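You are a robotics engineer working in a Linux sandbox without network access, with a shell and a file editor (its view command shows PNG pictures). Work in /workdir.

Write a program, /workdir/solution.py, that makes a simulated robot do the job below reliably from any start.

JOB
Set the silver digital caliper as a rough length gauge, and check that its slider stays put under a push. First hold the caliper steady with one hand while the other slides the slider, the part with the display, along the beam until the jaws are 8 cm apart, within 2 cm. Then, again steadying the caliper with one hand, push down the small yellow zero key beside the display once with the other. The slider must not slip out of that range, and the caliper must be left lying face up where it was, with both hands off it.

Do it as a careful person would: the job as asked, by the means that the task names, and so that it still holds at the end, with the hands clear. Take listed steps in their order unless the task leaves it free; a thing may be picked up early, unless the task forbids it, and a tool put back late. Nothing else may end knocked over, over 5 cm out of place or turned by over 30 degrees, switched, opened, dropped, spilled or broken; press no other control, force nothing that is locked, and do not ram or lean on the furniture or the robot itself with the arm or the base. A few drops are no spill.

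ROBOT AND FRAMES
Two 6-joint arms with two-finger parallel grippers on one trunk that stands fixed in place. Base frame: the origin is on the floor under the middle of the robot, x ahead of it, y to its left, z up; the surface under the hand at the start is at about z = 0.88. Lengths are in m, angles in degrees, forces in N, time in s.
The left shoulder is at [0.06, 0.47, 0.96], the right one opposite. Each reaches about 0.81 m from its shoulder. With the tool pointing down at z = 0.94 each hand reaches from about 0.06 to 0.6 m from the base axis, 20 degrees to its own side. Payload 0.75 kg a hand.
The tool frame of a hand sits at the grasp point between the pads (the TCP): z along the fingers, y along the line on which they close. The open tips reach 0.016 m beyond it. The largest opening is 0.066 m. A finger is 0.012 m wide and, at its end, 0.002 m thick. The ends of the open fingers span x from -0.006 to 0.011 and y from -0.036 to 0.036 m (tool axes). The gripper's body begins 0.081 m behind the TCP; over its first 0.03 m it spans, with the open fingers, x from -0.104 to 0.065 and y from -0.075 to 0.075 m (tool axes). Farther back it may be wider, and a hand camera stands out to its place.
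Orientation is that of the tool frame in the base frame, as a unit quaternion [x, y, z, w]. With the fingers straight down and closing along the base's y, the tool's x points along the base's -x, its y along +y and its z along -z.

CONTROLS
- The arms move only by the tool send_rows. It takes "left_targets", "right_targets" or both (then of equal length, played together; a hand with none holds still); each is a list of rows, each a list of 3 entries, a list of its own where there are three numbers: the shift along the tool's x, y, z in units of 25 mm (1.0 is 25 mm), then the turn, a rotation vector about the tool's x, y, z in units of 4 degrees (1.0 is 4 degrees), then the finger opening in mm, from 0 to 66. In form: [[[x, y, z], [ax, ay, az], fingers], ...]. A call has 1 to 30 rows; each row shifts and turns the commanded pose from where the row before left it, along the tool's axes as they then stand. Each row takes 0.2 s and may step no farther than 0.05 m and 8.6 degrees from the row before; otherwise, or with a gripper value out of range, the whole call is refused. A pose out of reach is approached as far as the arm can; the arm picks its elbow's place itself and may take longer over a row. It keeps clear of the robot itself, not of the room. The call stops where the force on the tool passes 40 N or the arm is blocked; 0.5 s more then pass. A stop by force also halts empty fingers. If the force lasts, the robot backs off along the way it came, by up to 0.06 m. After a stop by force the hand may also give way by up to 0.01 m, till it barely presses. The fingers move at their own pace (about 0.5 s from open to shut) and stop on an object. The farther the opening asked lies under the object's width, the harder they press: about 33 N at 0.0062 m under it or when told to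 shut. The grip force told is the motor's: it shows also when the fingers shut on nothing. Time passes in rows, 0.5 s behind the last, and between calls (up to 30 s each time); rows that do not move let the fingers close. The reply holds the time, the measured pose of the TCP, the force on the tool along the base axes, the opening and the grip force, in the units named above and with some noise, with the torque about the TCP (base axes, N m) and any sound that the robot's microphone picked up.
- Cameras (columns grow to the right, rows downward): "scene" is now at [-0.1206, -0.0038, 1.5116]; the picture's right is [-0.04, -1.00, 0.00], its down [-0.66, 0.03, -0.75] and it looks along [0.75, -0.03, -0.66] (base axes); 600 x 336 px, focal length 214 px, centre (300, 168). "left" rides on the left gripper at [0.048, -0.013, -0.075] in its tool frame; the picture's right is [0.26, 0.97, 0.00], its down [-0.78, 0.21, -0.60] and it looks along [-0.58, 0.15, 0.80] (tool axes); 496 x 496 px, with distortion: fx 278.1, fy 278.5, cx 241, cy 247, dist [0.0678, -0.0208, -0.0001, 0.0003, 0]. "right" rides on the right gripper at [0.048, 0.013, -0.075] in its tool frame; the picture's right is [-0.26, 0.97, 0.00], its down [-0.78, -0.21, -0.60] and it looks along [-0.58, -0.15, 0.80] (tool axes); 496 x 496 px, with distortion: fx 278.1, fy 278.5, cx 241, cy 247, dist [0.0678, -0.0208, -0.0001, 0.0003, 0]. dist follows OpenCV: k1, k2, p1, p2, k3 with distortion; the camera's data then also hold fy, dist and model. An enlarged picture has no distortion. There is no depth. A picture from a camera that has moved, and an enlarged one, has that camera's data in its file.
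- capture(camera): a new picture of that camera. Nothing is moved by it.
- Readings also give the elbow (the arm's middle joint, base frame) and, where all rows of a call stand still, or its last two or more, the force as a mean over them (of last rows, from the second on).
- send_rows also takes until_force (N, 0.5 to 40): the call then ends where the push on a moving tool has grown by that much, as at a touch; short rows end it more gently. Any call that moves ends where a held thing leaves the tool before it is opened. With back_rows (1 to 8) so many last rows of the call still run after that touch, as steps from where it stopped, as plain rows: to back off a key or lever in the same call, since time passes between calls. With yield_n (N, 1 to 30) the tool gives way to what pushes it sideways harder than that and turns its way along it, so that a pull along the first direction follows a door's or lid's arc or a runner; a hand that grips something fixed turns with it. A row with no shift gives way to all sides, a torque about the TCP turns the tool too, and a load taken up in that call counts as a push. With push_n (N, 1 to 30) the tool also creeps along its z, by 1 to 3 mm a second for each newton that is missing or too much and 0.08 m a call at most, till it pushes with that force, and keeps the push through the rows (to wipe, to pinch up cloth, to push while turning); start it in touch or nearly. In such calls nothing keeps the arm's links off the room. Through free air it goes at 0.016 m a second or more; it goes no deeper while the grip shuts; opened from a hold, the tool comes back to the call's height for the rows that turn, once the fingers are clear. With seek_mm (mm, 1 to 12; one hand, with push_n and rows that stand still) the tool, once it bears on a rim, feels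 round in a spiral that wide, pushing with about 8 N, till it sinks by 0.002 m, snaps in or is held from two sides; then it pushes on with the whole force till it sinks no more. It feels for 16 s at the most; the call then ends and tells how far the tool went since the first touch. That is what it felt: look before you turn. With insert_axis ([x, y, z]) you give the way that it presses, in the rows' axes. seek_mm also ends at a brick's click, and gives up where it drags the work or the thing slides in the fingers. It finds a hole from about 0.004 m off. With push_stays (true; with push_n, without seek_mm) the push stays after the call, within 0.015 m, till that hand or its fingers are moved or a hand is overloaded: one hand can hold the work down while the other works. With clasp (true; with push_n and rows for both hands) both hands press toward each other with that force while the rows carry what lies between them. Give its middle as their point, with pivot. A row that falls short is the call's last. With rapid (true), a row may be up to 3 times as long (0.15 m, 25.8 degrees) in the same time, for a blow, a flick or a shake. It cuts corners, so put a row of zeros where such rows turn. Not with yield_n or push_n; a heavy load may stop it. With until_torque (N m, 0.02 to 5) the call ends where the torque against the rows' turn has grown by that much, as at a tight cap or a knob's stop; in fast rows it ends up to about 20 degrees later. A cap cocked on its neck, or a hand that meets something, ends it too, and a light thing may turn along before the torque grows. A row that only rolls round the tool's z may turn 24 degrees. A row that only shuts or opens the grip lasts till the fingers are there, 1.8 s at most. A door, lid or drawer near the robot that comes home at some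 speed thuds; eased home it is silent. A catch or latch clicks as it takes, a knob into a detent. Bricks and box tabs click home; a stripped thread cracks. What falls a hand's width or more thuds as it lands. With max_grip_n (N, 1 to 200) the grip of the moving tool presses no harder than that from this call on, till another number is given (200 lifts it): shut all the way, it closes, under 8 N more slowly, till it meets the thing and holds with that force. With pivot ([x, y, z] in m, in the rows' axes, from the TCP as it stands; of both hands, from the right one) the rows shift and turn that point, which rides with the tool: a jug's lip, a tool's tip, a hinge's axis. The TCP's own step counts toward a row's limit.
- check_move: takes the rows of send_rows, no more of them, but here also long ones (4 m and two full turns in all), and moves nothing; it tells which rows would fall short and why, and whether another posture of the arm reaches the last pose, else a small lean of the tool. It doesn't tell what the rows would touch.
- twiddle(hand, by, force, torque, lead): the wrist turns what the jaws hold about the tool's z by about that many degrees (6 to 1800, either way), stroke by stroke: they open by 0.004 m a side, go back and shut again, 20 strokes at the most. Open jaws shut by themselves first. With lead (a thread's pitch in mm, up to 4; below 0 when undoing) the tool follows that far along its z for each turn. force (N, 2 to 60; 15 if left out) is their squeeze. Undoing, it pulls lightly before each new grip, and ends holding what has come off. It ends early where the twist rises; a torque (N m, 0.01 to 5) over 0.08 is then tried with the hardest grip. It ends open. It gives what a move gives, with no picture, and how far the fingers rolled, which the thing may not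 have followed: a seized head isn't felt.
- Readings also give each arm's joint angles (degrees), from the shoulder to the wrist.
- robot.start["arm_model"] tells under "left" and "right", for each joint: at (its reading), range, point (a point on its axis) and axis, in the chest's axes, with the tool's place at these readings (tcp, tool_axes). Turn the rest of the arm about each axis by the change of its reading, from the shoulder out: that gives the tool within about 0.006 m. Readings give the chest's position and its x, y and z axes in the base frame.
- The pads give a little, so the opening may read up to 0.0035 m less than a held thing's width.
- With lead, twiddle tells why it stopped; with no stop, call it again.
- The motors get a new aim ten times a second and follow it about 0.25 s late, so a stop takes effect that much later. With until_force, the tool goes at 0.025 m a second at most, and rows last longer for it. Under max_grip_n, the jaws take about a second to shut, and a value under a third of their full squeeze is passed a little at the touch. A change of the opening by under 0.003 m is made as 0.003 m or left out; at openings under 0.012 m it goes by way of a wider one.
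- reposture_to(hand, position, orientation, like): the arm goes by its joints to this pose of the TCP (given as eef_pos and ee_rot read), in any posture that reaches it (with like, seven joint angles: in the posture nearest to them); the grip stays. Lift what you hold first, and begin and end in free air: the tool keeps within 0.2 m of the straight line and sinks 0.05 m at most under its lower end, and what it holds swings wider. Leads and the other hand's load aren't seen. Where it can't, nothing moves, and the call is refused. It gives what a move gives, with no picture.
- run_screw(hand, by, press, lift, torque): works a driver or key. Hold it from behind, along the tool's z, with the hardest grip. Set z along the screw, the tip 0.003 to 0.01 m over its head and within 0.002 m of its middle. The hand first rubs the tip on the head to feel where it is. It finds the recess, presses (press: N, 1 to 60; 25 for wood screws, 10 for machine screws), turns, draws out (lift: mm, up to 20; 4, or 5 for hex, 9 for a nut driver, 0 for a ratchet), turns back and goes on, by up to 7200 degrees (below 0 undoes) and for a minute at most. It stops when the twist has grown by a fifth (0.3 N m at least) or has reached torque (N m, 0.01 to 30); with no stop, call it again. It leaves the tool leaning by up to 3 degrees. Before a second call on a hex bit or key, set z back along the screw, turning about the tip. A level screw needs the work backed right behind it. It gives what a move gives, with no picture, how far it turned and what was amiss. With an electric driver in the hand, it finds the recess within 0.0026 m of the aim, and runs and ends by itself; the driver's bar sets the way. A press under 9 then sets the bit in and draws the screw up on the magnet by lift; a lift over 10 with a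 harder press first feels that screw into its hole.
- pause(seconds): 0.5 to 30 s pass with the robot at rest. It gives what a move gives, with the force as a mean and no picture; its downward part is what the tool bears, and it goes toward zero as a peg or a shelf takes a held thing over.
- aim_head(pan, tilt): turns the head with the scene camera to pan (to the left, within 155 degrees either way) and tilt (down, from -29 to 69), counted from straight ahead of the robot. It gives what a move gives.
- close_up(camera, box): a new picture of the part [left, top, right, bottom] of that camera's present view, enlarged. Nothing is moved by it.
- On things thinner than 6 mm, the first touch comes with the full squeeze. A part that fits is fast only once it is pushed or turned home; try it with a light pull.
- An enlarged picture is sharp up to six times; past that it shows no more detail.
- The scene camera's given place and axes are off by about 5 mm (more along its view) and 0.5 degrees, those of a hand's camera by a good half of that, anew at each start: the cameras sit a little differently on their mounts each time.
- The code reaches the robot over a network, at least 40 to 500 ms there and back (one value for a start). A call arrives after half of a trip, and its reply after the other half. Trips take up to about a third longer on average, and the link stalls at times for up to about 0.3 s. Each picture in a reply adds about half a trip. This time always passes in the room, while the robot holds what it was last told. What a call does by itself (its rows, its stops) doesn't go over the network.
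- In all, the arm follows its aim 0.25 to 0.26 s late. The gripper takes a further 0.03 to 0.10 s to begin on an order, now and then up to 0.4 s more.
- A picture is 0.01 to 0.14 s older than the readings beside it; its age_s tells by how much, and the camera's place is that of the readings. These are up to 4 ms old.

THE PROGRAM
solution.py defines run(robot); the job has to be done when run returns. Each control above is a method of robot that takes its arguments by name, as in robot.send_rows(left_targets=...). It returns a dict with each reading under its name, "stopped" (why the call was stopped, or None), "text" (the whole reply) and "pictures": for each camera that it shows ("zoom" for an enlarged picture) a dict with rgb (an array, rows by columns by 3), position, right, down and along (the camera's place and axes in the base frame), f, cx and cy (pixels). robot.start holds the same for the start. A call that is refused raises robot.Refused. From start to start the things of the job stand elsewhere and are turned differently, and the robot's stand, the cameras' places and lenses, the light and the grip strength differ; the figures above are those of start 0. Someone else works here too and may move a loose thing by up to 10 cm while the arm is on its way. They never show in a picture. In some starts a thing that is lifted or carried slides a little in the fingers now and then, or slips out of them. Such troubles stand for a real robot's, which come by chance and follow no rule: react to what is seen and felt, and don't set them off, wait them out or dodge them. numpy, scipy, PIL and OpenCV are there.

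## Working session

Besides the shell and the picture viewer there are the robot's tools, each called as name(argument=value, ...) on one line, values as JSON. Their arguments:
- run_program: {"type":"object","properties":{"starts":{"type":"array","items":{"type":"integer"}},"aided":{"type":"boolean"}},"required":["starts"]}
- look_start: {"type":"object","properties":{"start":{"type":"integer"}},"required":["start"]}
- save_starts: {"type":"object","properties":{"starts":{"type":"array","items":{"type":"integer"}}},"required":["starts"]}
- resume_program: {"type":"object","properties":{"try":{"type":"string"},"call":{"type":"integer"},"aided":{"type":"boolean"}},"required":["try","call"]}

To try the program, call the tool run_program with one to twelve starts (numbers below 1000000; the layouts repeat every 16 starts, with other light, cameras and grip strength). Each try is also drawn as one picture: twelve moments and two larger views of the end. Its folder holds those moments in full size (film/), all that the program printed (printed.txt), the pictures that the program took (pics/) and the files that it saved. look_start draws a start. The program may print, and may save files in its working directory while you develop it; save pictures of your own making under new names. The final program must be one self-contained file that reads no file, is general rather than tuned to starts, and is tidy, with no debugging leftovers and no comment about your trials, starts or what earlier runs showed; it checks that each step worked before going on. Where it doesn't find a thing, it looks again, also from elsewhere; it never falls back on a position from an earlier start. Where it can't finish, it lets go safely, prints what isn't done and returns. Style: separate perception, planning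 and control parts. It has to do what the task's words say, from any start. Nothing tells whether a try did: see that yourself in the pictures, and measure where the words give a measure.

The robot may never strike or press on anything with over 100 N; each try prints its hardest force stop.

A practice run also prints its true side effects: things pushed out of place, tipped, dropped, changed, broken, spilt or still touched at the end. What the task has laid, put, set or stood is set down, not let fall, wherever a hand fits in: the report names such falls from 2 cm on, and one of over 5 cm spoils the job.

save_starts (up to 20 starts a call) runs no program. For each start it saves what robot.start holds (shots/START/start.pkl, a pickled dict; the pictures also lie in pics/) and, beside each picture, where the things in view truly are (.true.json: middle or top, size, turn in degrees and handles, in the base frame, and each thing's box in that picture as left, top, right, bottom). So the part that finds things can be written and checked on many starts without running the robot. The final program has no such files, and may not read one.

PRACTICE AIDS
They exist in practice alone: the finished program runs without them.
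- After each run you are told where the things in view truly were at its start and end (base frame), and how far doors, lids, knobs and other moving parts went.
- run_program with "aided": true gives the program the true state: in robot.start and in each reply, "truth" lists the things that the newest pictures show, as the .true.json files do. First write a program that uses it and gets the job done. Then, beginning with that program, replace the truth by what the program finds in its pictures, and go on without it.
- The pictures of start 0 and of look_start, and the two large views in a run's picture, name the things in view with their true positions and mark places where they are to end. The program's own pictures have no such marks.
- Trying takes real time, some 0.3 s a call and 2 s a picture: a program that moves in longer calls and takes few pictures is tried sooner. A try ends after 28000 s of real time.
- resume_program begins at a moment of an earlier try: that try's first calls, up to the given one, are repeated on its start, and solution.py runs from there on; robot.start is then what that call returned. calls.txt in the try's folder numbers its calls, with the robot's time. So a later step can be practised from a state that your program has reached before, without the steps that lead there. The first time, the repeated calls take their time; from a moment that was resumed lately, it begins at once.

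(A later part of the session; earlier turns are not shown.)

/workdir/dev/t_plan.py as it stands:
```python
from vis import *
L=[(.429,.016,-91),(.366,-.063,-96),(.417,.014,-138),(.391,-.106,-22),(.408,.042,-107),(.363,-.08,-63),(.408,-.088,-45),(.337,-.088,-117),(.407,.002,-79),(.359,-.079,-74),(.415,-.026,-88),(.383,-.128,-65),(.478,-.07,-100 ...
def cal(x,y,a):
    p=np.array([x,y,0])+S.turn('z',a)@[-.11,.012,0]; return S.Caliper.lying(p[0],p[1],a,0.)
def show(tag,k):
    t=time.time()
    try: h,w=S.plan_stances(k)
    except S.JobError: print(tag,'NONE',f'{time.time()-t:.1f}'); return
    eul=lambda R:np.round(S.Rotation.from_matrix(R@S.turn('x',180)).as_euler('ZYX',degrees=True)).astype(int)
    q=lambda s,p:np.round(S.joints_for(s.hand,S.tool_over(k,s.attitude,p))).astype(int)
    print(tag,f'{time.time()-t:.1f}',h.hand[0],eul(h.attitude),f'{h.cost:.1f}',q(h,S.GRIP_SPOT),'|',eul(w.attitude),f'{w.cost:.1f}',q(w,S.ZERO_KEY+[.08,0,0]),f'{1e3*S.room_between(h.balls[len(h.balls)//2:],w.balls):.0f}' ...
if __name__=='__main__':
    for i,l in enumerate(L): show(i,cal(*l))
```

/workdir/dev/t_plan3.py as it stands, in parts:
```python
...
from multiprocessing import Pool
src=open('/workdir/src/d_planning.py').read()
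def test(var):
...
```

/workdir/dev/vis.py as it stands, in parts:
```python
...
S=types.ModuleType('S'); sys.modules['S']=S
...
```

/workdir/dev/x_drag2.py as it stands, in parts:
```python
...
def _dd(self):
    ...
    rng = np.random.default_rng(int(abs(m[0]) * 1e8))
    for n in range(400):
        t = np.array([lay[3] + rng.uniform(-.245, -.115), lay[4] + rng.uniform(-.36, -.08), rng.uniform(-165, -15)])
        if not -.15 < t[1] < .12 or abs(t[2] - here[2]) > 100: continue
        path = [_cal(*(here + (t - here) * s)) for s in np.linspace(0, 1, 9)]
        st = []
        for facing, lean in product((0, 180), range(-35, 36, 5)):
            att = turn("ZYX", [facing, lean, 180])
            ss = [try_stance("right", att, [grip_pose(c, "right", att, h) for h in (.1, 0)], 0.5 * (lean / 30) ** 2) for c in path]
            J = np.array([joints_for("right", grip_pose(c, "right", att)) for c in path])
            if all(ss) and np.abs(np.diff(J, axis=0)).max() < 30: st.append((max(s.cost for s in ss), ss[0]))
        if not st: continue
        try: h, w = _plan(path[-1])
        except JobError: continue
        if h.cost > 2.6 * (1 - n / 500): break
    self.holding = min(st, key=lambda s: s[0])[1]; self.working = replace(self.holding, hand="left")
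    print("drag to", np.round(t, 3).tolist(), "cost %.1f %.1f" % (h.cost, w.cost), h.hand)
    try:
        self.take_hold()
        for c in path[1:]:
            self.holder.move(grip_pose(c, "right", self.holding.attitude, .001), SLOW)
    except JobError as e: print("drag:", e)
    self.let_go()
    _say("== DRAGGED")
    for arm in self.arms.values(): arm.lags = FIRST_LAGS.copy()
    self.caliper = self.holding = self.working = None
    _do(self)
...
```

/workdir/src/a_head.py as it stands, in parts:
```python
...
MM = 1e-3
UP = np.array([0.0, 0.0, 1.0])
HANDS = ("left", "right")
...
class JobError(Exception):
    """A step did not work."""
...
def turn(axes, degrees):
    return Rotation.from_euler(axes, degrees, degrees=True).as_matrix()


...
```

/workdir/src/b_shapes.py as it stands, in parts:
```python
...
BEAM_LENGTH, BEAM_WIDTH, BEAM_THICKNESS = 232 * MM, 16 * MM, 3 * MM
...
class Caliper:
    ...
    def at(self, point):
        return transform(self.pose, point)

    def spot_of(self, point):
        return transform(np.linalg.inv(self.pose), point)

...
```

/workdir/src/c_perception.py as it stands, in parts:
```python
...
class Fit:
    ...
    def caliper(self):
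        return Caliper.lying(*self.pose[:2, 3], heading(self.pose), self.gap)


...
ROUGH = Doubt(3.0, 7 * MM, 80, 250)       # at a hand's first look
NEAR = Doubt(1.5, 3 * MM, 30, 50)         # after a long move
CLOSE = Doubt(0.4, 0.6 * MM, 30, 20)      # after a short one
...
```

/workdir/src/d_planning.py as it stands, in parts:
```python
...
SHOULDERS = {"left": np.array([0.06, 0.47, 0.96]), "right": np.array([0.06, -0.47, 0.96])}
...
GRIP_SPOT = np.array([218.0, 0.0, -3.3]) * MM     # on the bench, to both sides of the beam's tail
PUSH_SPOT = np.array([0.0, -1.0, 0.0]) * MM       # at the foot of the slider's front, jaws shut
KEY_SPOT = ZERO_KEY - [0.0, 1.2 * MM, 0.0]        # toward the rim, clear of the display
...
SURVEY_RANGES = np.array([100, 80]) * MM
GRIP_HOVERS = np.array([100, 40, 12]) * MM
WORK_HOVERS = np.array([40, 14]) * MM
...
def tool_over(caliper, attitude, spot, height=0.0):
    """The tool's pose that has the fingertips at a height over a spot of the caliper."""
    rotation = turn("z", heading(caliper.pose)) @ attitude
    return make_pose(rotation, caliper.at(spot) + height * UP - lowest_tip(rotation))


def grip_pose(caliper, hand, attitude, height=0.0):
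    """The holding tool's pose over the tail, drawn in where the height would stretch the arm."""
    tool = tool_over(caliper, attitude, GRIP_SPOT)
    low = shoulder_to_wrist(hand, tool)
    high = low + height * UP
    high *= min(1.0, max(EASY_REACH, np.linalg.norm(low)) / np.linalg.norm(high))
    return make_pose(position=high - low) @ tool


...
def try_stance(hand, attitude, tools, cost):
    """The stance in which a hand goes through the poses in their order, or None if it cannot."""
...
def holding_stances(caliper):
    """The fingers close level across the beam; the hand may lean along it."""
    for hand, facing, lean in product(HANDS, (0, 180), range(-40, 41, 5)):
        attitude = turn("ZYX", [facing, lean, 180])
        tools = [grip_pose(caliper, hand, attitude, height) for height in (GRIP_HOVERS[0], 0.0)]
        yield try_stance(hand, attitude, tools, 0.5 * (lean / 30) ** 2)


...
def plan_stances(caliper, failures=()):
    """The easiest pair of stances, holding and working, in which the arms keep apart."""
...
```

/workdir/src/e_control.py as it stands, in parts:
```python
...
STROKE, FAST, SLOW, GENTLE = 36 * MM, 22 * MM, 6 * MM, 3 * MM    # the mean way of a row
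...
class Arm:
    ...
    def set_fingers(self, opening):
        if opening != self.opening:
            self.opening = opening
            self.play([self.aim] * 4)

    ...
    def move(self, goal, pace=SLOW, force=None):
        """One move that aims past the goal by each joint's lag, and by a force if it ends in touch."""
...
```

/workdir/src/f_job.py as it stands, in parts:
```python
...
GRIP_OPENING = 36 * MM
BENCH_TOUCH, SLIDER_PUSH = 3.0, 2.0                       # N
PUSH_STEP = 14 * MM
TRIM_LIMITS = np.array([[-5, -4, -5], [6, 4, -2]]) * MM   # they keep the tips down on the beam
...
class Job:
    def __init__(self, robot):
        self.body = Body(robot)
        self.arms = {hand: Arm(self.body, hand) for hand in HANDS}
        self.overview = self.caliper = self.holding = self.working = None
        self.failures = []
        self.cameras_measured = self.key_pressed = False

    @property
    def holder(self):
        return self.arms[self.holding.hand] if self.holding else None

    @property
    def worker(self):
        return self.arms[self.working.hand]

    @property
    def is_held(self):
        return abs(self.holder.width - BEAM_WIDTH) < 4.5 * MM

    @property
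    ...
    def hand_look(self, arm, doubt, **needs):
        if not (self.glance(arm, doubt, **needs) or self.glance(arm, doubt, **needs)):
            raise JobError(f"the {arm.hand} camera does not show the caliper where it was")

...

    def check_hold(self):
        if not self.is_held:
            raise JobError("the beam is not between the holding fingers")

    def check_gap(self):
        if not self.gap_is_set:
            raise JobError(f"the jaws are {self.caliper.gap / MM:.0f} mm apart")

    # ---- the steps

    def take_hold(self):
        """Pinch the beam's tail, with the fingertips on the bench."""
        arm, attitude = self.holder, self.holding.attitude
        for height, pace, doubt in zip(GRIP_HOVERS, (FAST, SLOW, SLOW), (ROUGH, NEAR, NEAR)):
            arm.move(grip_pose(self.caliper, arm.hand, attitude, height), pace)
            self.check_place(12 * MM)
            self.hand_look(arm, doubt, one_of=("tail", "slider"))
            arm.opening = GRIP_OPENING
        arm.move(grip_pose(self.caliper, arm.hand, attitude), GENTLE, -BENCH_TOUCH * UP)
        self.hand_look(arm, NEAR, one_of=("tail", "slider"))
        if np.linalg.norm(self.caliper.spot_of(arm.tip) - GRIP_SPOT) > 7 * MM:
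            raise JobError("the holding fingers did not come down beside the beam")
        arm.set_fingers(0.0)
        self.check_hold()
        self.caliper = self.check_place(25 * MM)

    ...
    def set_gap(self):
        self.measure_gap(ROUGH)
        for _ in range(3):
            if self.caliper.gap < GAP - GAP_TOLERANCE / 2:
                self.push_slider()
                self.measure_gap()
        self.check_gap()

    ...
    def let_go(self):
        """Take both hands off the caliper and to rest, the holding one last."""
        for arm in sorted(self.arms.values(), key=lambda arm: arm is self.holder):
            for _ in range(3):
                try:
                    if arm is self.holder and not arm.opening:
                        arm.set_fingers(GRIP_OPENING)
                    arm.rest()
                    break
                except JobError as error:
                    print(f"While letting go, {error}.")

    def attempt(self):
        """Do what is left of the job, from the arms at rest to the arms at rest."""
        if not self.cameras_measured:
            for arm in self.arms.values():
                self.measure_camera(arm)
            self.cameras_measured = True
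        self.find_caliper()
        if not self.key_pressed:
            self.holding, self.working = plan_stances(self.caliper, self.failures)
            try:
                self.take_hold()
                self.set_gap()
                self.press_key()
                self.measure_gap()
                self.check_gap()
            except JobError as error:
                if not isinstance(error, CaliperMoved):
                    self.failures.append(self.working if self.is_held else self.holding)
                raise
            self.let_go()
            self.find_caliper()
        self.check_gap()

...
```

run_program(starts=[84,86,87,89,90,92])

```text
start 84: the program ran to its end; ended at 187 s after 97 calls; force stops 0; side effects: caliper was pushed out of place; picture: runs/029_start84/film.png
truly, at the start (base frame, m): digital caliper middle [0.408, 0.042, 0.884], turned -107.0 degrees; caliper slider middle [0.44, 0.113, 0.889], slid to -0.0 (shut 0.0, open 0.15); caliper power key middle [0.436, 0.131, 0.897], slid to -0.0 (shut 0.0, open 0.001); steel block middle [0.595, 0.26, 0.89], turned -90.0 degrees; aluminium block middle [0.59, 0.345, 0.895], turned -90.0 degrees; short clamp bolt middle [0.642, -0.184, 0.891], turned 77.0 degrees; flange nut middle [0.639, -0.2, 0.89], turned 77.0 degrees; short bolt's clamp plate middle [0.66, -0.168, 0.892], slid to 0.011 (shut 0.0, open 0.066)
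truly, at the end (base frame, m): digital caliper middle [0.467, -0.009, 0.885], turned -66.0 degrees; caliper slider middle [0.479, -0.009, 0.888], slid to 0.0819 (shut 0.0, open 0.15); caliper zero key middle [0.472, -0.016, 0.896], slid to -0.0 (shut 0.0, open 0.001); aluminium block middle [0.59, 0.345, 0.895], turned -90.0 degrees; steel block middle [0.595, 0.26, 0.89], turned -90.0 degrees; caliper power key middle [0.464, 0.002, 0.896], slid to -0.0 (shut 0.0, open 0.001); vise knob middle [0.62, 0.46, 0.913], turned to -0.0 degrees (shut 0.0, open 360.0); caliper lock screw middle [0.495, 0.006, 0.885], turned to 0.0 degrees (shut 0.0, open 180.0)
truly, parts that move: caliper slider slides from 0 (shut) to 150 (open) mm: -0 at the start, -0 to 81.9 on the way, 81.9 at the end; caliper power key slides from 0 (shut) to 1 (open) mm: -0 at the start, -0 to -0 on the way, -0 at the end; short bolt's clamp plate slides from 0 (shut) to 66 (open) mm: 11 at the start, 11 to 11 on the way, 11 at the end; vise knob turns from 0 (shut) to 360 (open) degrees: -0 at the start, -0 to -0 on the way, -0 at the end; caliper zero key slides from 0 (shut) to 1 (open) mm: -0 at the start, -0 to 1 on the way, -0 at the end; grinder switch turns from -12 (shut) to 12 (open) degrees: -12 at the start, -12 to -12 on the way, -12 at the end; pink grinding wheel turns from 0 (shut) to 360 (open) degrees: -0 at the start, -0 to -0 on the way, -0 at the end; long bolt's clamp plate slides from 0 (shut) to 76 (open) mm: 31.5 at the start, 31.5 to 31.5 on the way, 31.5 at the end
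drag to [0.469, -0.019, -64.705] cost 2.3 0.9 right
Done: the zero key is pressed and the jaws stay 82 mm apart.

start 86: the program ran to its end; ended at 183 s after 100 calls; force stops 0; side effects: caliper was pushed out of place; picture: runs/029_start86/film.png
truly, at the start (base frame, m): digital caliper middle [0.408, -0.088, 0.884], turned -45.0 degrees; caliper slider middle [0.361, -0.026, 0.889], slid to -0.0 (shut 0.0, open 0.15); caliper zero key middle [0.356, -0.035, 0.896], slid to -0.0 (shut 0.0, open 0.001); caliper power key middle [0.342, -0.021, 0.897], slid to -0.0 (shut 0.0, open 0.001); caliper lock screw middle [0.369, -0.006, 0.886], turned to 0.0 degrees (shut 0.0, open 180.0); steel block middle [0.595, 0.16, 0.89], turned -90.0 degrees; aluminium block middle [0.59, 0.245, 0.895], turned -90.0 degrees; short clamp bolt middle [0.642, -0.284, 0.891], turned 77.0 degrees; flange nut middle [0.639, -0.3, 0.89], turned 77.0 degrees; short bolt's clamp plate middle [0.66, -0.268, 0.892], slid to 0.011 (shut 0.0, open 0.066)
truly, at the end (base frame, m): digital caliper middle [0.467, 0.03, 0.885], turned -68.0 degrees; caliper slider middle [0.475, 0.038, 0.888], slid to 0.0721 (shut 0.0, open 0.15); caliper zero key middle [0.467, 0.032, 0.896], slid to -0.0 (shut 0.0, open 0.001); caliper power key middle [0.46, 0.051, 0.896], slid to -0.0 (shut 0.0, open 0.001); aluminium block middle [0.59, 0.245, 0.895], turned -90.0 degrees; vise knob middle [0.62, 0.36, 0.913], turned to -0.0 degrees (shut 0.0, open 360.0); caliper lock screw middle [0.491, 0.053, 0.885], turned to 0.0 degrees (shut 0.0, open 180.0); steel block middle [0.595, 0.16, 0.89], turned -90.0 degrees; flange nut middle [0.639, -0.3, 0.89], turned 77.0 degrees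; short clamp bolt middle [0.642, -0.284, 0.891], turned 77.0 degrees
truly, parts that move: caliper slider slides from 0 (shut) to 150 (open) mm: -0 at the start, -0 to 72.1 on the way, 72.1 at the end; caliper zero key slides from 0 (shut) to 1 (open) mm: -0 at the start, -0 to 1 on the way, -0 at the end; caliper power key slides from 0 (shut) to 1 (open) mm: -0 at the start, -0 to -0 on the way, -0 at the end; caliper lock screw turns from 0 (shut) to 180 (open) degrees: 0 at the start, 0 to 0 on the way, 0 at the end; short bolt's clamp plate slides from 0 (shut) to 66 (open) mm: 11 at the start, 11 to 11 on the way, 11 at the end; vise knob turns from 0 (shut) to 360 (open) degrees: -0 at the start, -0 to -0 on the way, -0 at the end; vise jaw slides from -40 (shut) to 44 (open) mm: -0 at the start, -0 to -0 on the way, -0 at the end; pink grinding wheel turns from 0 (shut) to 360 (open) degrees: -0 at the start, -0 to -0 on the way, -0 at the end
drag to [0.461, 0.031, -67.499] cost 3.3 0.3 right
Done: the zero key is pressed and the jaws stay 72 mm apart.

start 87: the program ran to its end; ended at 182 s after 97 calls; force stops 0; side effects: caliper was pushed out of place; picture: runs/029_start87/film.png
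truly, at the start (base frame, m): digital caliper middle [0.337, -0.088, 0.884], turned -117.0 degrees; caliper slider middle [0.382, -0.024, 0.889], slid to -0.0 (shut 0.0, open 0.15); caliper zero key middle [0.372, -0.022, 0.896], slid to -0.0 (shut 0.0, open 0.001); caliper power key middle [0.381, -0.005, 0.897], slid to -0.0 (shut 0.0, open 0.001); flange nut middle [0.589, -0.25, 0.89], turned 77.0 degrees; short clamp bolt middle [0.592, -0.234, 0.891], turned 77.0 degrees; steel block middle [0.545, 0.21, 0.89], turned -90.0 degrees; short bolt's clamp plate middle [0.61, -0.218, 0.892], slid to 0.011 (shut 0.0, open 0.066); aluminium block middle [0.54, 0.295, 0.895], turned -90.0 degrees; grinder switch middle [0.636, 0.025, 0.905], turned to -12.0 degrees (shut -12.0, open 12.0); small plastic bag middle [0.656, -0.109, 0.883]; large brass washer middle [0.671, -0.156, 0.881], turned -90.0 degrees; small brass washer middle [0.672, -0.157, 0.883], turned -90.0 degrees
truly, at the end (base frame, m): digital caliper middle [0.388, 0.063, 0.885], turned -53.0 degrees; caliper slider middle [0.4, 0.064, 0.888], slid to 0.083 (shut 0.0, open 0.15); caliper zero key middle [0.394, 0.056, 0.896], slid to -0.0 (shut 0.0, open 0.001); caliper power key middle [0.382, 0.072, 0.896], slid to -0.0 (shut 0.0, open 0.001); aluminium block middle [0.54, 0.295, 0.895], turned -90.0 degrees; caliper lock screw middle [0.411, 0.083, 0.885], turned to 0.0 degrees (shut 0.0, open 180.0); steel block middle [0.545, 0.21, 0.89], turned -90.0 degrees; vise knob middle [0.57, 0.41, 0.913], turned to -0.0 degrees (shut 0.0, open 360.0); flange nut middle [0.589, -0.25, 0.89], turned 77.0 degrees; short clamp bolt middle [0.592, -0.234, 0.891], turned 77.0 degrees; short bolt's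 clamp plate middle [0.61, -0.218, 0.892], slid to 0.011 (shut 0.0, open 0.066); brass block middle [0.63, 0.305, 0.892], turned -90.0 degrees; vise jaw middle [0.57, 0.54, 0.913], slid to -0.0 (shut -0.04, open 0.044)
truly, parts that move: caliper slider slides from 0 (shut) to 150 (open) mm: -0 at the start, -0 to 83 on the way, 83 at the end; caliper zero key slides from 0 (shut) to 1 (open) mm: -0 at the start, -0 to 1 on the way, -0 at the end; caliper power key slides from 0 (shut) to 1 (open) mm: -0 at the start, -0 to -0 on the way, -0 at the end; short bolt's clamp plate slides from 0 (shut) to 66 (open) mm: 11 at the start, 11 to 11 on the way, 11 at the end; grinder switch turns from -12 (shut) to 12 (open) degrees: -12 at the start, -12 to -12 on the way, -12 at the end; vise knob turns from 0 (shut) to 360 (open) degrees: -0 at the start, -0 to -0 on the way, -0 at the end; vise jaw slides from -40 (shut) to 44 (open) mm: -0 at the start, -0 to -0 on the way, -0 at the end; front handwheel grip turns from 0 (shut) to 360 (open) degrees: 0 at the start, 0 to 0 on the way, 0 at the end
drag to [0.379, 0.073, -54.437] cost 5.1 0.2 right
Done: the zero key is pressed and the jaws stay 83 mm apart.

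start 89: the program ran to its end; ended at 206 s after 116 calls; force stops 0; side effects: caliper was pushed out of place; picture: runs/029_start89/film.png
truly, at the start (base frame, m): digital caliper middle [0.359, -0.079, 0.884], turned -74.0 degrees; caliper slider middle [0.349, -0.002, 0.889], slid to -0.0 (shut 0.0, open 0.15); caliper zero key middle [0.341, -0.008, 0.896], slid to -0.0 (shut 0.0, open 0.001); caliper power key middle [0.335, 0.011, 0.897], slid to -0.0 (shut 0.0, open 0.001); caliper lock screw middle [0.366, 0.011, 0.886], turned to 0.0 degrees (shut 0.0, open 180.0); steel block middle [0.595, 0.26, 0.89], turned -90.0 degrees
truly, at the end (base frame, m): digital caliper middle [0.435, -0.067, 0.885], turned -42.0 degrees; caliper slider middle [0.44, -0.057, 0.888], slid to 0.0743 (shut 0.0, open 0.15); caliper zero key middle [0.436, -0.066, 0.896], slid to -0.0 (shut 0.0, open 0.001); caliper power key middle [0.421, -0.052, 0.896], slid to -0.0 (shut 0.0, open 0.001); aluminium block middle [0.59, 0.345, 0.895], turned -90.0 degrees; caliper lock screw middle [0.448, -0.036, 0.885], turned to 0.0 degrees (shut 0.0, open 180.0); steel block middle [0.595, 0.26, 0.89], turned -90.0 degrees; vise knob middle [0.62, 0.459, 0.913], turned to -0.0 degrees (shut 0.0, open 360.0)
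truly, parts that move: caliper slider slides from 0 (shut) to 150 (open) mm: -0 at the start, -0 to 74.3 on the way, 74.3 at the end; caliper zero key slides from 0 (shut) to 1 (open) mm: -0 at the start, -0 to 1 on the way, -0 at the end; caliper power key slides from 0 (shut) to 1 (open) mm: -0 at the start, -0 to -0 on the way, -0 at the end; caliper lock screw turns from 0 (shut) to 180 (open) degrees: 0 at the start, 0 to 0 on the way, 0 at the end; vise knob turns from 0 (shut) to 360 (open) degrees: -0 at the start, -0 to -0 on the way, -0 at the end; short bolt's clamp plate slides from 0 (shut) to 66 (open) mm: 11 at the start, 11 to 11 on the way, 11 at the end; long bolt's clamp plate slides from 0 (shut) to 76 (open) mm: 31.5 at the start, 31.5 to 31.5 on the way, 31.5 at the end; grinder switch turns from -12 (shut) to 12 (open) degrees: -12 at the start, -12 to -12 on the way, -12 at the end
drag to [0.433, -0.056, -41.933] cost 2.7 1.1 right
Letting go, because the holding fingers did not come down beside the beam.
Done: the zero key is pressed and the jaws stay 74 mm apart.

start 90: the program ran to its end; ended at 128 s after 58 calls; force stops 0; side effects: caliper was pushed out of place; picture: runs/029_start90/film.png
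truly, at the start (base frame, m): digital caliper middle [0.415, -0.026, 0.884], turned -88.0 degrees; caliper slider middle [0.422, 0.051, 0.889], slid to -0.0 (shut 0.0, open 0.15); caliper zero key middle [0.413, 0.047, 0.896], slid to -0.0 (shut 0.0, open 0.001); caliper power key middle [0.412, 0.067, 0.897], slid to -0.0 (shut 0.0, open 0.001); steel block middle [0.595, 0.26, 0.89], turned -90.0 degrees; short clamp bolt middle [0.642, -0.184, 0.891], turned 77.0 degrees; flange nut middle [0.639, -0.2, 0.89], turned 77.0 degrees
truly, at the end (base frame, m): digital caliper middle [0.361, 0.016, 0.884], turned -37.0 degrees; caliper slider middle [0.307, 0.071, 0.889], slid to 0.0003 (shut 0.0, open 0.15); caliper zero key middle [0.304, 0.062, 0.896], slid to -0.0 (shut 0.0, open 0.001); caliper lock screw middle [0.313, 0.092, 0.886], turned to 0.0 degrees (shut 0.0, open 180.0); caliper power key middle [0.288, 0.074, 0.897], slid to -0.0 (shut 0.0, open 0.001); aluminium block middle [0.59, 0.345, 0.895], turned -90.0 degrees; steel block middle [0.595, 0.26, 0.89], turned -90.0 degrees; vise knob middle [0.62, 0.46, 0.913], turned to -0.0 degrees (shut 0.0, open 360.0); flange nut middle [0.639, -0.2, 0.89], turned 77.0 degrees
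truly, parts that move: caliper slider slides from 0 (shut) to 150 (open) mm: -0 at the start, -0 to 0.3 on the way, 0.3 at the end; caliper zero key slides from 0 (shut) to 1 (open) mm: -0 at the start, -0 to -0 on the way, -0 at the end; caliper power key slides from 0 (shut) to 1 (open) mm: -0 at the start, -0 to -0 on the way, -0 at the end; vise knob turns from 0 (shut) to 360 (open) degrees: -0 at the start, -0 to -0 on the way, -0 at the end; short bolt's clamp plate slides from 0 (shut) to 66 (open) mm: 11 at the start, 11 to 11 on the way, 11 at the end; long bolt's clamp plate slides from 0 (shut) to 76 (open) mm: 31.5 at the start, 31.5 to 31.5 on the way, 31.5 at the end; pink grinding wheel turns from 0 (shut) to 360 (open) degrees: -0 at the start, -0 to -0 on the way, -0 at the end; caliper lock screw turns from 0 (shut) to 180 (open) degrees: 0 at the start, 0 to 0 on the way, 0 at the end
drag to [0.359, 0.015, -36.506] cost 3.4 0.4 right
Letting go, because the two hands cannot both get at the caliper.
Letting go, because the two hands cannot both get at the caliper.
Letting go, because the two hands cannot both get at the caliper.
Letting go, because the two hands cannot both get at the caliper.
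Letting go, because the two hands cannot both get at the caliper.
Not done: setting the gap and pressing the zero key.

start 92: the program ran to its end; ended at 228 s after 98 calls; force stops 0; side effects: caliper was pushed out of place; picture: runs/029_start92/film.png
truly, at the start (base frame, m): digital caliper middle [0.478, -0.069, 0.884], turned -100.0 degrees; caliper slider middle [0.502, 0.005, 0.889], slid to -0.0 (shut 0.0, open 0.15); flange nut middle [0.639, -0.2, 0.89], turned 77.0 degrees; short clamp bolt middle [0.642, -0.184, 0.891], turned 77.0 degrees; short bolt's clamp plate middle [0.66, -0.168, 0.892], slid to 0.011 (shut 0.0, open 0.066); steel block middle [0.595, 0.26, 0.89], turned -90.0 degrees
truly, at the end (base frame, m): digital caliper middle [0.468, 0.076, 0.885], turned -71.0 degrees; caliper slider middle [0.477, 0.084, 0.888], slid to 0.0723 (shut 0.0, open 0.15); caliper zero key middle [0.469, 0.079, 0.896], slid to -0.0 (shut 0.0, open 0.001); caliper power key middle [0.463, 0.097, 0.896], slid to -0.0 (shut 0.0, open 0.001); caliper lock screw middle [0.494, 0.099, 0.885], turned to 0.0 degrees (shut 0.0, open 180.0); aluminium block middle [0.59, 0.345, 0.895], turned -90.0 degrees; steel block middle [0.595, 0.26, 0.89], turned -90.0 degrees; vise knob middle [0.62, 0.46, 0.913], turned to -0.0 degrees (shut 0.0, open 360.0)
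truly, parts that move: caliper slider slides from 0 (shut) to 150 (open) mm: -0 at the start, -0 to 72.3 on the way, 72.3 at the end; short bolt's clamp plate slides from 0 (shut) to 66 (open) mm: 11 at the start, 11 to 11 on the way, 11 at the end; vise knob turns from 0 (shut) to 360 (open) degrees: -0 at the start, -0 to -0 on the way, -0 at the end; caliper zero key slides from 0 (shut) to 1 (open) mm: -0 at the start, -0 to 1 on the way, -0 at the end; caliper power key slides from 0 (shut) to 1 (open) mm: -0 at the start, -0 to -0 on the way, -0 at the end; long bolt's clamp plate slides from 0 (shut) to 76 (open) mm: 31.5 at the start, 31.5 to 31.5 on the way, 31.5 at the end; pink grinding wheel turns from 0 (shut) to 360 (open) degrees: -0 at the start, -0 to -0 on the way, -0 at the end; timer dial turns from 0 (shut) to 270 (open) degrees: 0 at the start, 0 to 0 on the way, 0 at the end
drag to [0.454, 0.077, -70.803] cost 4.1 0.2 right
Done: the zero key is pressed and the jaws stay 72 mm apart.
```

```bash
cd /workdir && python dev/sum.py 029 2>&1 | grep -v "worst\|  push" | cut -c1-220; grep -n "DRAGGED" -A 200 runs/029_start89/dev.log | cut -c1-190 | head -40
```

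```text
## 029_start84 PLAN right [180. -25.  -0.] 1.9 [ 75. -12. -30.] 0.8 find take let_ DRAG find take meas push meas pres meas let_ find
   maxF 30 heard ['click'] stopped []
## 029_start86 PLAN right [ 0. 40. -0.] 4.3 [ 90. -12. -20.] 0.3 find take let_ DRAG find take meas push meas pres meas let_ find
   maxF 35 heard ['click'] stopped []
## 029_start87 PLAN right [180. -40.  -0.] 6.3 [ 90. -12. -10.] 0.1 find take let_ DRAG find take meas push meas pres meas let_ find
   maxF 34 heard ['click'] stopped []
## 029_start89 PLAN right [180.   5.  -0.] 2.6 [ 90. -12. -40.] 1.5 | PLAN right [180.  10.  -0.] 3.4 [ 90. -12. -40.] 1.5 find take let_ DRAG find take let_ find take meas push meas pres meas let_ find
   maxF 33 heard ['click'] stopped []
## 029_start90  find take let_ DRAG find let_ find let_ find let_ find let_ find let_
   maxF 33 heard [] stopped []
## 029_start92 PLAN right [ 0. 40. -0.] 4.6 [ 90. -12. -20.] 0.2 find take let_ DRAG find take meas push meas pres meas let_ find
   maxF 37 heard ['click'] stopped []
30:== DRAGGED
31-== find_caliper
32-  LOOK10 head b152/152 h106/106 s234/234 t42/42 st [-0.1 -0.3  0.1 -0.3  0.1  0.6  0.1] gap 0.2 at [432.5 -58.  887.8] yaw -41.7 
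33-PLAN right [180.   5.  -0.] 2.6 [ 90. -12. -40.] 1.5
34-== take_hold
35-88s c38 r tip [210.8 -25.3  83.2] err [-0.2  2.5 -1.9] 0.4 F [ -4.8 -31.2  -8.8] w 66.0  
36-  LOOK11 head b149/149 h105/105 s230/231 t42/42 st [-0.1 -0.2  0.  -0.   0.   0.6 -0. ] gap 0.2 at [432.3 -58.  888.1] yaw -41.6 
37-  LOOK12 hand b121/121 h0/0 s0/0 t52/52 st [-0.8  0.4 -0.1 -0.5 -1.1  0.1  0. ] gap 0.2 tip [208.1 -16.6  82.8] was [210.8 -25.3  83.2] 
38-92s c41 r tip [214.5  -8.8  30.9] err [-0.9  1.  -2.8] 0.4 F [ -3.7 -19.6  -1.7] w 36.1  
39-  LOOK13 head b141/141 h105/105 s230/231 t0/0 st [-0.1 -0.2  0.  -0.   0.   0.6  0. ] gap 0.2 at [432.4 -58.  887.9] yaw -41.6 
40-  LOOK14 hand b151/151 h0/0 s0/0 t68/68 st [-0.1 -0.1  0.   0.3 -0.5  0.1  0. ] gap 0.2 tip [212.8  -8.2  30.5] was [214.5  -8.8  30.9] 
41-94s c44 r tip [219.1  -0.7   8.4] err [1.8 1.9 0.4] 0.2 F [ -4.  -13.2   0.7] w 36.1  
42-  LOOK15 head b128/128 h105/105 s230/231 t0/0 st [-0.1 -0.2  0.  -0.   0.   0.6  0. ] gap 0.2 at [432.4 -58.  887.9] yaw -41.6 
43-  LOOK16 hand b175/175 h0/0 s0/0 t77/77 st [ 0.2 -0.   0.1  0.3 -0.3  0.   0. ] gap 0.2 tip [217.8  -0.6   8.3] was [219.1  -0.7   8.4] 
44-97s c47 r tip [218.8   4.2   1.6] err [0.8 3.9 4.9] 1.2 F [ 2.2 14.6  5.6] w 36.1 push 3.0 
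45-  LOOK17 hand b184/184 h0/0 s0/0 t80/80 st [ 0.3  0.1 -0.  -0.  -0.2 -0.1  0. ] gap 0.2 tip [218.7   4.6   1.9] was [218.8   4.2   1.6] 
46-== let_go
47-98s c49 l tip [-267.5  150.7  212.3] err [-0.9  1.3  1.7] 0.5 F [-0.8 -0.9 -0.1] w 66.0  
48-102s c50 r tip [218.5  11.3  74. ] err [ 0.6  2.7 -5.7] 0.4 F [-0.6  2.4 -6.6] w 36.1  
49-107s c51 r tip [ 145.6 -318.   223.6] err [ 0.4 -4.4  4.4] 1.4 F [ 0.9 12.5 10.3] w 66.0  
50-== find_caliper
51-  LOOK18 head b152/152 h106/106 s234/234 t42/42 st [-0.1 -0.3  0.1 -0.3  0.1  0.6  0. ] gap 0.2 at [432.5 -58.  887.8] yaw -41.7 
52-PLAN right [180.  10.  -0.] 3.4 [ 90. -12. -40.] 1.5
53-== take_hold
54-114s c55 r tip [213.3 -24.5  87.1] err [1.3 3.3 2. ] 0.7 F [ -1.7 -12.6  -2.4] w 66.0  
55-  LOOK19 head b149/149 h105/105 s230/231 t42/42 st [-0.1 -0.2  0.  -0.   0.   0.6 -0. ] gap 0.2 at [432.3 -58.  888.1] yaw -41.6 
56-  LOOK20 hand b104/104 h0/0 s0/0 t53/53 st [-0.8  0.4 -0.2 -0.5 -1.1  0.   0. ] gap 0.2 tip [210.8 -15.7  87.3] was [213.3 -24.5  87.1] 
57-117s c58 r tip [215.9  -5.1  41.2] err [0.1 4.3 7.6] 1.7 F [1.5 6.9 6.6] w 36.1  
58-  LOOK21 head b149/149 h105/105 s230/231 t15/15 st [-0.1 -0.3 -0.  -0.   0.   0.6 -0. ] gap 0.2 at [432.3 -58.  888.1] yaw -41.7 
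59-  LOOK22 hand b135/135 h0/0 s0/0 t64/64 st [-0.1 -0.1 -0.   0.2 -0.5  0.1  0. ] gap 0.2 tip [214.4  -4.5  41. ] was [215.9  -5.1  41.2] 
60-120s c61 r tip [216.9   0.2  10.4] err [-0.5  2.8  2.4] 0.8 F [-0.6 -4.4  2.8] w 36.1  
61-  LOOK23 head b124/124 h105/105 s230/231 t0/0 st [-0.1 -0.2  0.  -0.   0.   0.6  0. ] gap 0.2 at [432.4 -58.  887.9] yaw -41.6 
62-  LOOK24 hand b173/173 h0/0 s0/0 t75/75 st [ 0.2 -0.   0.2  0.2 -0.5  0.1  0. ] gap 0.2 tip [215.5   0.8  10.1] was [216.9   0.2  10.4] 
63-123s c64 r tip [215.7   1.9  -4.3] err [-2.3  1.9 -1. ] 0.1 F [ -3.5 -15.2   3.3] w 36.1 push 3.0 
64-  LOOK25 hand b197/197 h0/0 s0/0 t81/81 st [ 0.3  0.1 -0.   0.2 -0.3 -0.1  0. ] gap 0.2 tip [214.8   2.   -4.2] was [215.7   1.9  -4.3] 
65-  LOOK26 head b109/109 h105/105 s230/231 t0/0 st [-0.2 -0.3  0.2  0.   0.1  0.6  0. ] gap 0.2 at [432.7 -57.5 887.9] yaw -41.1 
66-== measure_gap
67-134s c69 l tip [-23.6 -30.9  60.7] err [-2.  -1.8 -0.7] 0.4 F [-0.8  1.   6.1] w 66.0  
68-  LOOK27 hand b55/55 h126/126 s240/253 t0/0 st [-0.4 -0.7  0.5 -0.6 -1.6  0.5 -0. ] gap 0.1 tip [-27.7 -20.1  57.1] was [-23.6 -30.9  60.7] 
69-== push_slider
```

```bash
cd /workdir/dev && cat > t_plan6.py <<'E'
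from t_plan import *
rows=[]
for x,y,_ in L:
    for _,_,a in L:
        k=cal(x,y,a)
        tail=np.linalg.norm((k.at(S.GRIP_SPOT)-S.SHOULDERS['right'])[:2]); sl=np.linalg.norm((k.at([.11,0,0])-S.SHOULDERS['left'])[:2])
        try:
            h,w=S.plan_stances(k); c=(h.cost,w.cost)
        except S.JobError: c=(np.inf,np.inf)
        rows.append((x,y,a,tail,sl,*c))
R=np.array(rows); np.save('plan6.npy',R)
print('tail>.555',(R[:,3]>.555).mean(),'none',np.isinf(R[:,5]).mean(),'hold cost>2.5',(R[:,5]>2.5).mean(),'work cost>4',(np.isfinite(R[:,6])&(R[:,6]>4)).mean())
print(np.round(R[np.isinf(R[:,5])],3))
E
time python t_plan6.py
```

```text
tail>.555 0.140625 none 0.04296875 hold cost>2.5 0.05078125 work cost>4 0.0234375
[[  0.43   0.02 -22.     0.66   0.58    inf    inf]
 [  0.43   0.02 -45.     0.62   0.58    inf    inf]
 [  0.42   0.01 -22.     0.65   0.57    inf    inf]
 [  0.42   0.01 -45.     0.61   0.58    inf    inf]
 [  0.41   0.04 -22.     0.66   0.55    inf    inf]
 [  0.41   0.04 -45.     0.62   0.55    inf    inf]
 [  0.41   0.   -22.     0.63   0.58    inf    inf]
 [  0.41   0.   -45.     0.59   0.58    inf    inf]
 [  0.41  -0.03 -22.     0.62   0.6     inf    inf]
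 [  0.48  -0.07 -22.     0.64   0.68    inf    inf]
 [  0.48  -0.07 -45.     0.6    0.68    inf    inf]]
real	1m2.259s
user	1m2.330s
sys	0m0.052s
```

```bash
cd /workdir && cp -r src src_bak6 && python - <<'E'
def rep(old,new):
    global s
    assert s.count(old)==1,old
    s=s.replace(old,new)
p='src/d_planning.py'
s=open(p).read()
rep('''PUSH_SPOT = np''','''PIN_SPOT = np.array([215.0, 0.0, 0.0]) * MM       # on top of the tail
PUSH_SPOT = np''')
rep('''GRIP_HOVERS = np.array([100, 40, 12]) * MM''','''HOLD_HOVERS = np.array([100, 40, 12]) * MM''')
rep('''def grip_pose(caliper, hand, attitude, height=0.0):
    """The holding tool's pose over the tail, drawn in where the height would stretch the arm."""
    tool = tool_over(caliper, attitude, GRIP_SPOT)
''','''def can_pinch(attitude):
    """Only fingers that close along a level line get hold of the thin beam."""
    return abs(attitude[2, 1]) < 0.01


def hold_pose(caliper, hand, attitude, height=0.0):
    """The holding tool's pose over the tail, drawn in where the height would stretch the arm."""
    tool = tool_over(caliper, attitude, GRIP_SPOT if can_pinch(attitude) else PIN_SPOT)
''')
rep('''    """The fingers close level across the beam; the hand may lean along it."""
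    for hand, facing, lean in product(HANDS, (0, 180), range(-40, 41, 5)):
        attitude = turn("ZYX", [facing, lean, 180])
        tools = [grip_pose(caliper, hand, attitude, height) for height in (GRIP_HOVERS[0], 0.0)]
        yield try_stance(hand, attitude, tools, 0.5 * (lean / 30) ** 2)
''','''    """A pinching hand may lean along the beam.  One that pins the tail down leans across it and reaches farther."""
    pinches = [(0, lean, 0, 0.5 * (lean / 30) ** 2) for lean in range(-40, 41, 5)]
    pins = [(skew, 0, lean, 2 + 0.5 * (lean / 30) ** 2 + 0.2 * (skew / 30) ** 2)
            for skew, lean in product((-30, 0, 30), (-35, -25, -15, 15, 25, 35))]
    for hand, facing, (skew, along, across, cost) in product(HANDS, (0, 180), pinches + pins):
        attitude = turn("ZYX", [facing + skew, along, 180 + across])
        tools = [hold_pose(caliper, hand, attitude, height) for height in (HOLD_HOVERS[0], 0.0)]
        yield try_stance(hand, attitude, tools, cost)
''')
open(p,'w').write(s)

p='src/f_job.py'
s=open(p).read()
rep('''BENCH_TOUCH, SLIDER_PUSH = 3.0, 2.0                       # N
''','''BENCH_TOUCH, PIN_FORCE, SLIDER_PUSH = 3.0, 12.0, 2.0      # N
PIN_LEEWAY = np.array([15, 7, 3]) * MM
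''')
rep('''    @property
    def is_held(self):
        return abs(self.holder.width - BEAM_WIDTH) < 4.5 * MM

''','')
rep('''    def check_hold(self):
        if not self.is_held:
            raise JobError("the beam is not between the holding fingers")
''','''    def check_hold(self):
        arm = self.holder
        if can_pinch(self.holding.attitude):
            held = abs(arm.width - BEAM_WIDTH) < 4.5 * MM
        else:
            self.hand_look(arm, CLOSE)
            held = np.all(np.abs(self.caliper.spot_of(arm.tip) - PIN_SPOT) < PIN_LEEWAY)
        if not held:
            raise JobError("the holding fingers are off the beam")
''')
rep('''        """Pinch the beam's tail, with the fingertips on the bench."""
        arm, attitude = self.holder, self.holding.attitude
        for height, pace, doubt in zip(GRIP_HOVERS, (FAST, SLOW, SLOW), (ROUGH, NEAR, NEAR)):
            arm.move(grip_pose(self.caliper, arm.hand, attitude, height), pace)
''','''        """Pinch the beam's tail with the fingertips on the bench, or pin it down with them."""
        arm, attitude = self.holder, self.holding.attitude
        for height, pace, doubt in zip(HOLD_HOVERS, (FAST, SLOW, SLOW), (ROUGH, NEAR, NEAR)):
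            arm.move(hold_pose(self.caliper, arm.hand, attitude, height), pace)
''')
rep('''        arm.move(grip_pose(self.caliper, arm.hand, attitude), GENTLE, -BENCH_TOUCH * UP)
        self.hand_look(arm, NEAR, one_of=("tail", "slider"))
        if np.linalg.norm(self.caliper.spot_of(arm.tip) - GRIP_SPOT) > 7 * MM:
            raise JobError("the holding fingers did not come down beside the beam")
        arm.set_fingers(0.0)
        self.check_hold()
''','''        if can_pinch(attitude):
            arm.move(hold_pose(self.caliper, arm.hand, attitude), GENTLE, -BENCH_TOUCH * UP)
            self.hand_look(arm, NEAR, one_of=("tail", "slider"))
            if np.linalg.norm(self.caliper.spot_of(arm.tip) - GRIP_SPOT) > 7 * MM:
                raise JobError("the holding fingers did not come down beside the beam")
            arm.set_fingers(0.0)
        else:
            arm.set_fingers(0.0)
            arm.move(hold_pose(self.caliper, arm.hand, attitude), GENTLE, -PIN_FORCE * UP)
            self.hand_look(arm, NEAR)
        self.check_hold()
''')
rep('''                    if arm is self.holder and not arm.opening:
''','''                    if arm is self.holder and can_pinch(self.holding.attitude) and not arm.opening:
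''')
rep('''            try:
                self.take_hold()
                self.set_gap()
''','''            on_trial = self.holding
            try:
                self.take_hold()
                on_trial = self.working
                self.set_gap()
''')
rep('''self.failures.append(self.working if self.is_held else self.holding)''','''self.failures.append(on_trial)''')
open(p,'w').write(s)
E
cat > dev/x_pin.py <<'E'

_hs = holding_stances
def holding_stances(c):
    return [s for s in _hs(c) if s and not can_pinch(s.attitude) and abs(s.attitude[2, 1]) > 0.35]
E
sed -i 's/grip_pose/hold_pose/g' dev/x_drag.py dev/x_drag2.py
./build.sh dev/x_pin.py; cd dev; python t_plan.py | cut -c1-110; python t_plan6.py
```

```text
1230 solution.py
0 0.2 r [180 -25   0] 0.3 [ 37  29  84  24  53 116] | [ 90 -12 -20] 0.4 [-50  35  71  -6  52 136] 38
1 0.2 r [180 -20   0] 0.2 [ 37  12 110  20  46 120] | [ 90 -22 -20] 0.5 [-62  37  68   8  46 123] 39
2 0.3 r [ 0 25  0] 0.3 [ 57  18 101 -11  37  22] | [ 90 -22 -30] 1.3 [ -41   37   71  -38   60 -151] 33
3 0.3 r [180   0   0] 0.6 [37 45 51  0 84 59] | [ 60 -12 -40] 1.9 [-65  44  62  28  40  65] 34
4 0.3 r [180 -30   0] 0.6 [ 46  21  99  24  35 136] | [ 75 -22  10] 0.7 [-58  32  75  22  59 143] 30
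5 0.3 r [180 -10   0] 0.1 [35 26 86 11 67 94] | [ 90 -22 -30] 0.8 [-68  41  65  30  48  76] 41
6 0.3 r [180  -5   0] 0.7 [34 41 58  5 81 78] | [ 90 -12 -40] 1.7 [-65  44  61  32  43  57] 41
7 0.3 r [180 -25   0] 1.4 [ 45  -2 131  16  28 150] | [105 -22 -20] 0.8 [-66  39  66   6  47 127] 35
8 0.2 r [180 -25   0] 0.3 [ 35  31  80  26  60 103] | [ 90 -12 -20] 0.2 [-54  34  72   3  51 116] 38
9 0.3 r [180 -15   0] 0.1 [ 34  20  96  17  60 100] | [ 75 -12 -30] 0.8 [-60  38  68  -7  43 127] 45
10 0.2 r [180 -20   0] 0.2 [ 35  26  89  20  56 113] | [ 90 -22 -20] 0.5 [-57  36  70  10  46 119] 39
11 0.3 r [180 -10   0] 0.1 [29 24 90 11 66 89] | [ 75 -22 -30] 2.8 [-65  49  48  14  48 105] 42
12 0.2 r [180 -15   0] 0.1 [ 31  27  85  13  59 125] | [105 -22 -30] 2.3 [-53  49  50   1  45 128] 39
13 0.3 r [180 -20   0] 0.2 [  78   25   90  -20   56 -113] | [ 90 -22 -20] 0.4 [ -48   23   92  -33   56 -139]
14 0.2 r [180 -25   0] 1.7 [ 41   9 116  12  31 156] | [135 -12 -30] 1.8 [-56  43  58  -3  47 118] 39
15 0.3 r [180 -20   0] 0.2 [  69   27   87  -12   49 -146] | [ 75 -12 -20] 0.3 [ -43   26   85  -25   67 -147]
tail>.555 0.140625 none 0.0 hold cost>2.5 0.05859375 work cost>4 0.01953125
[]
```

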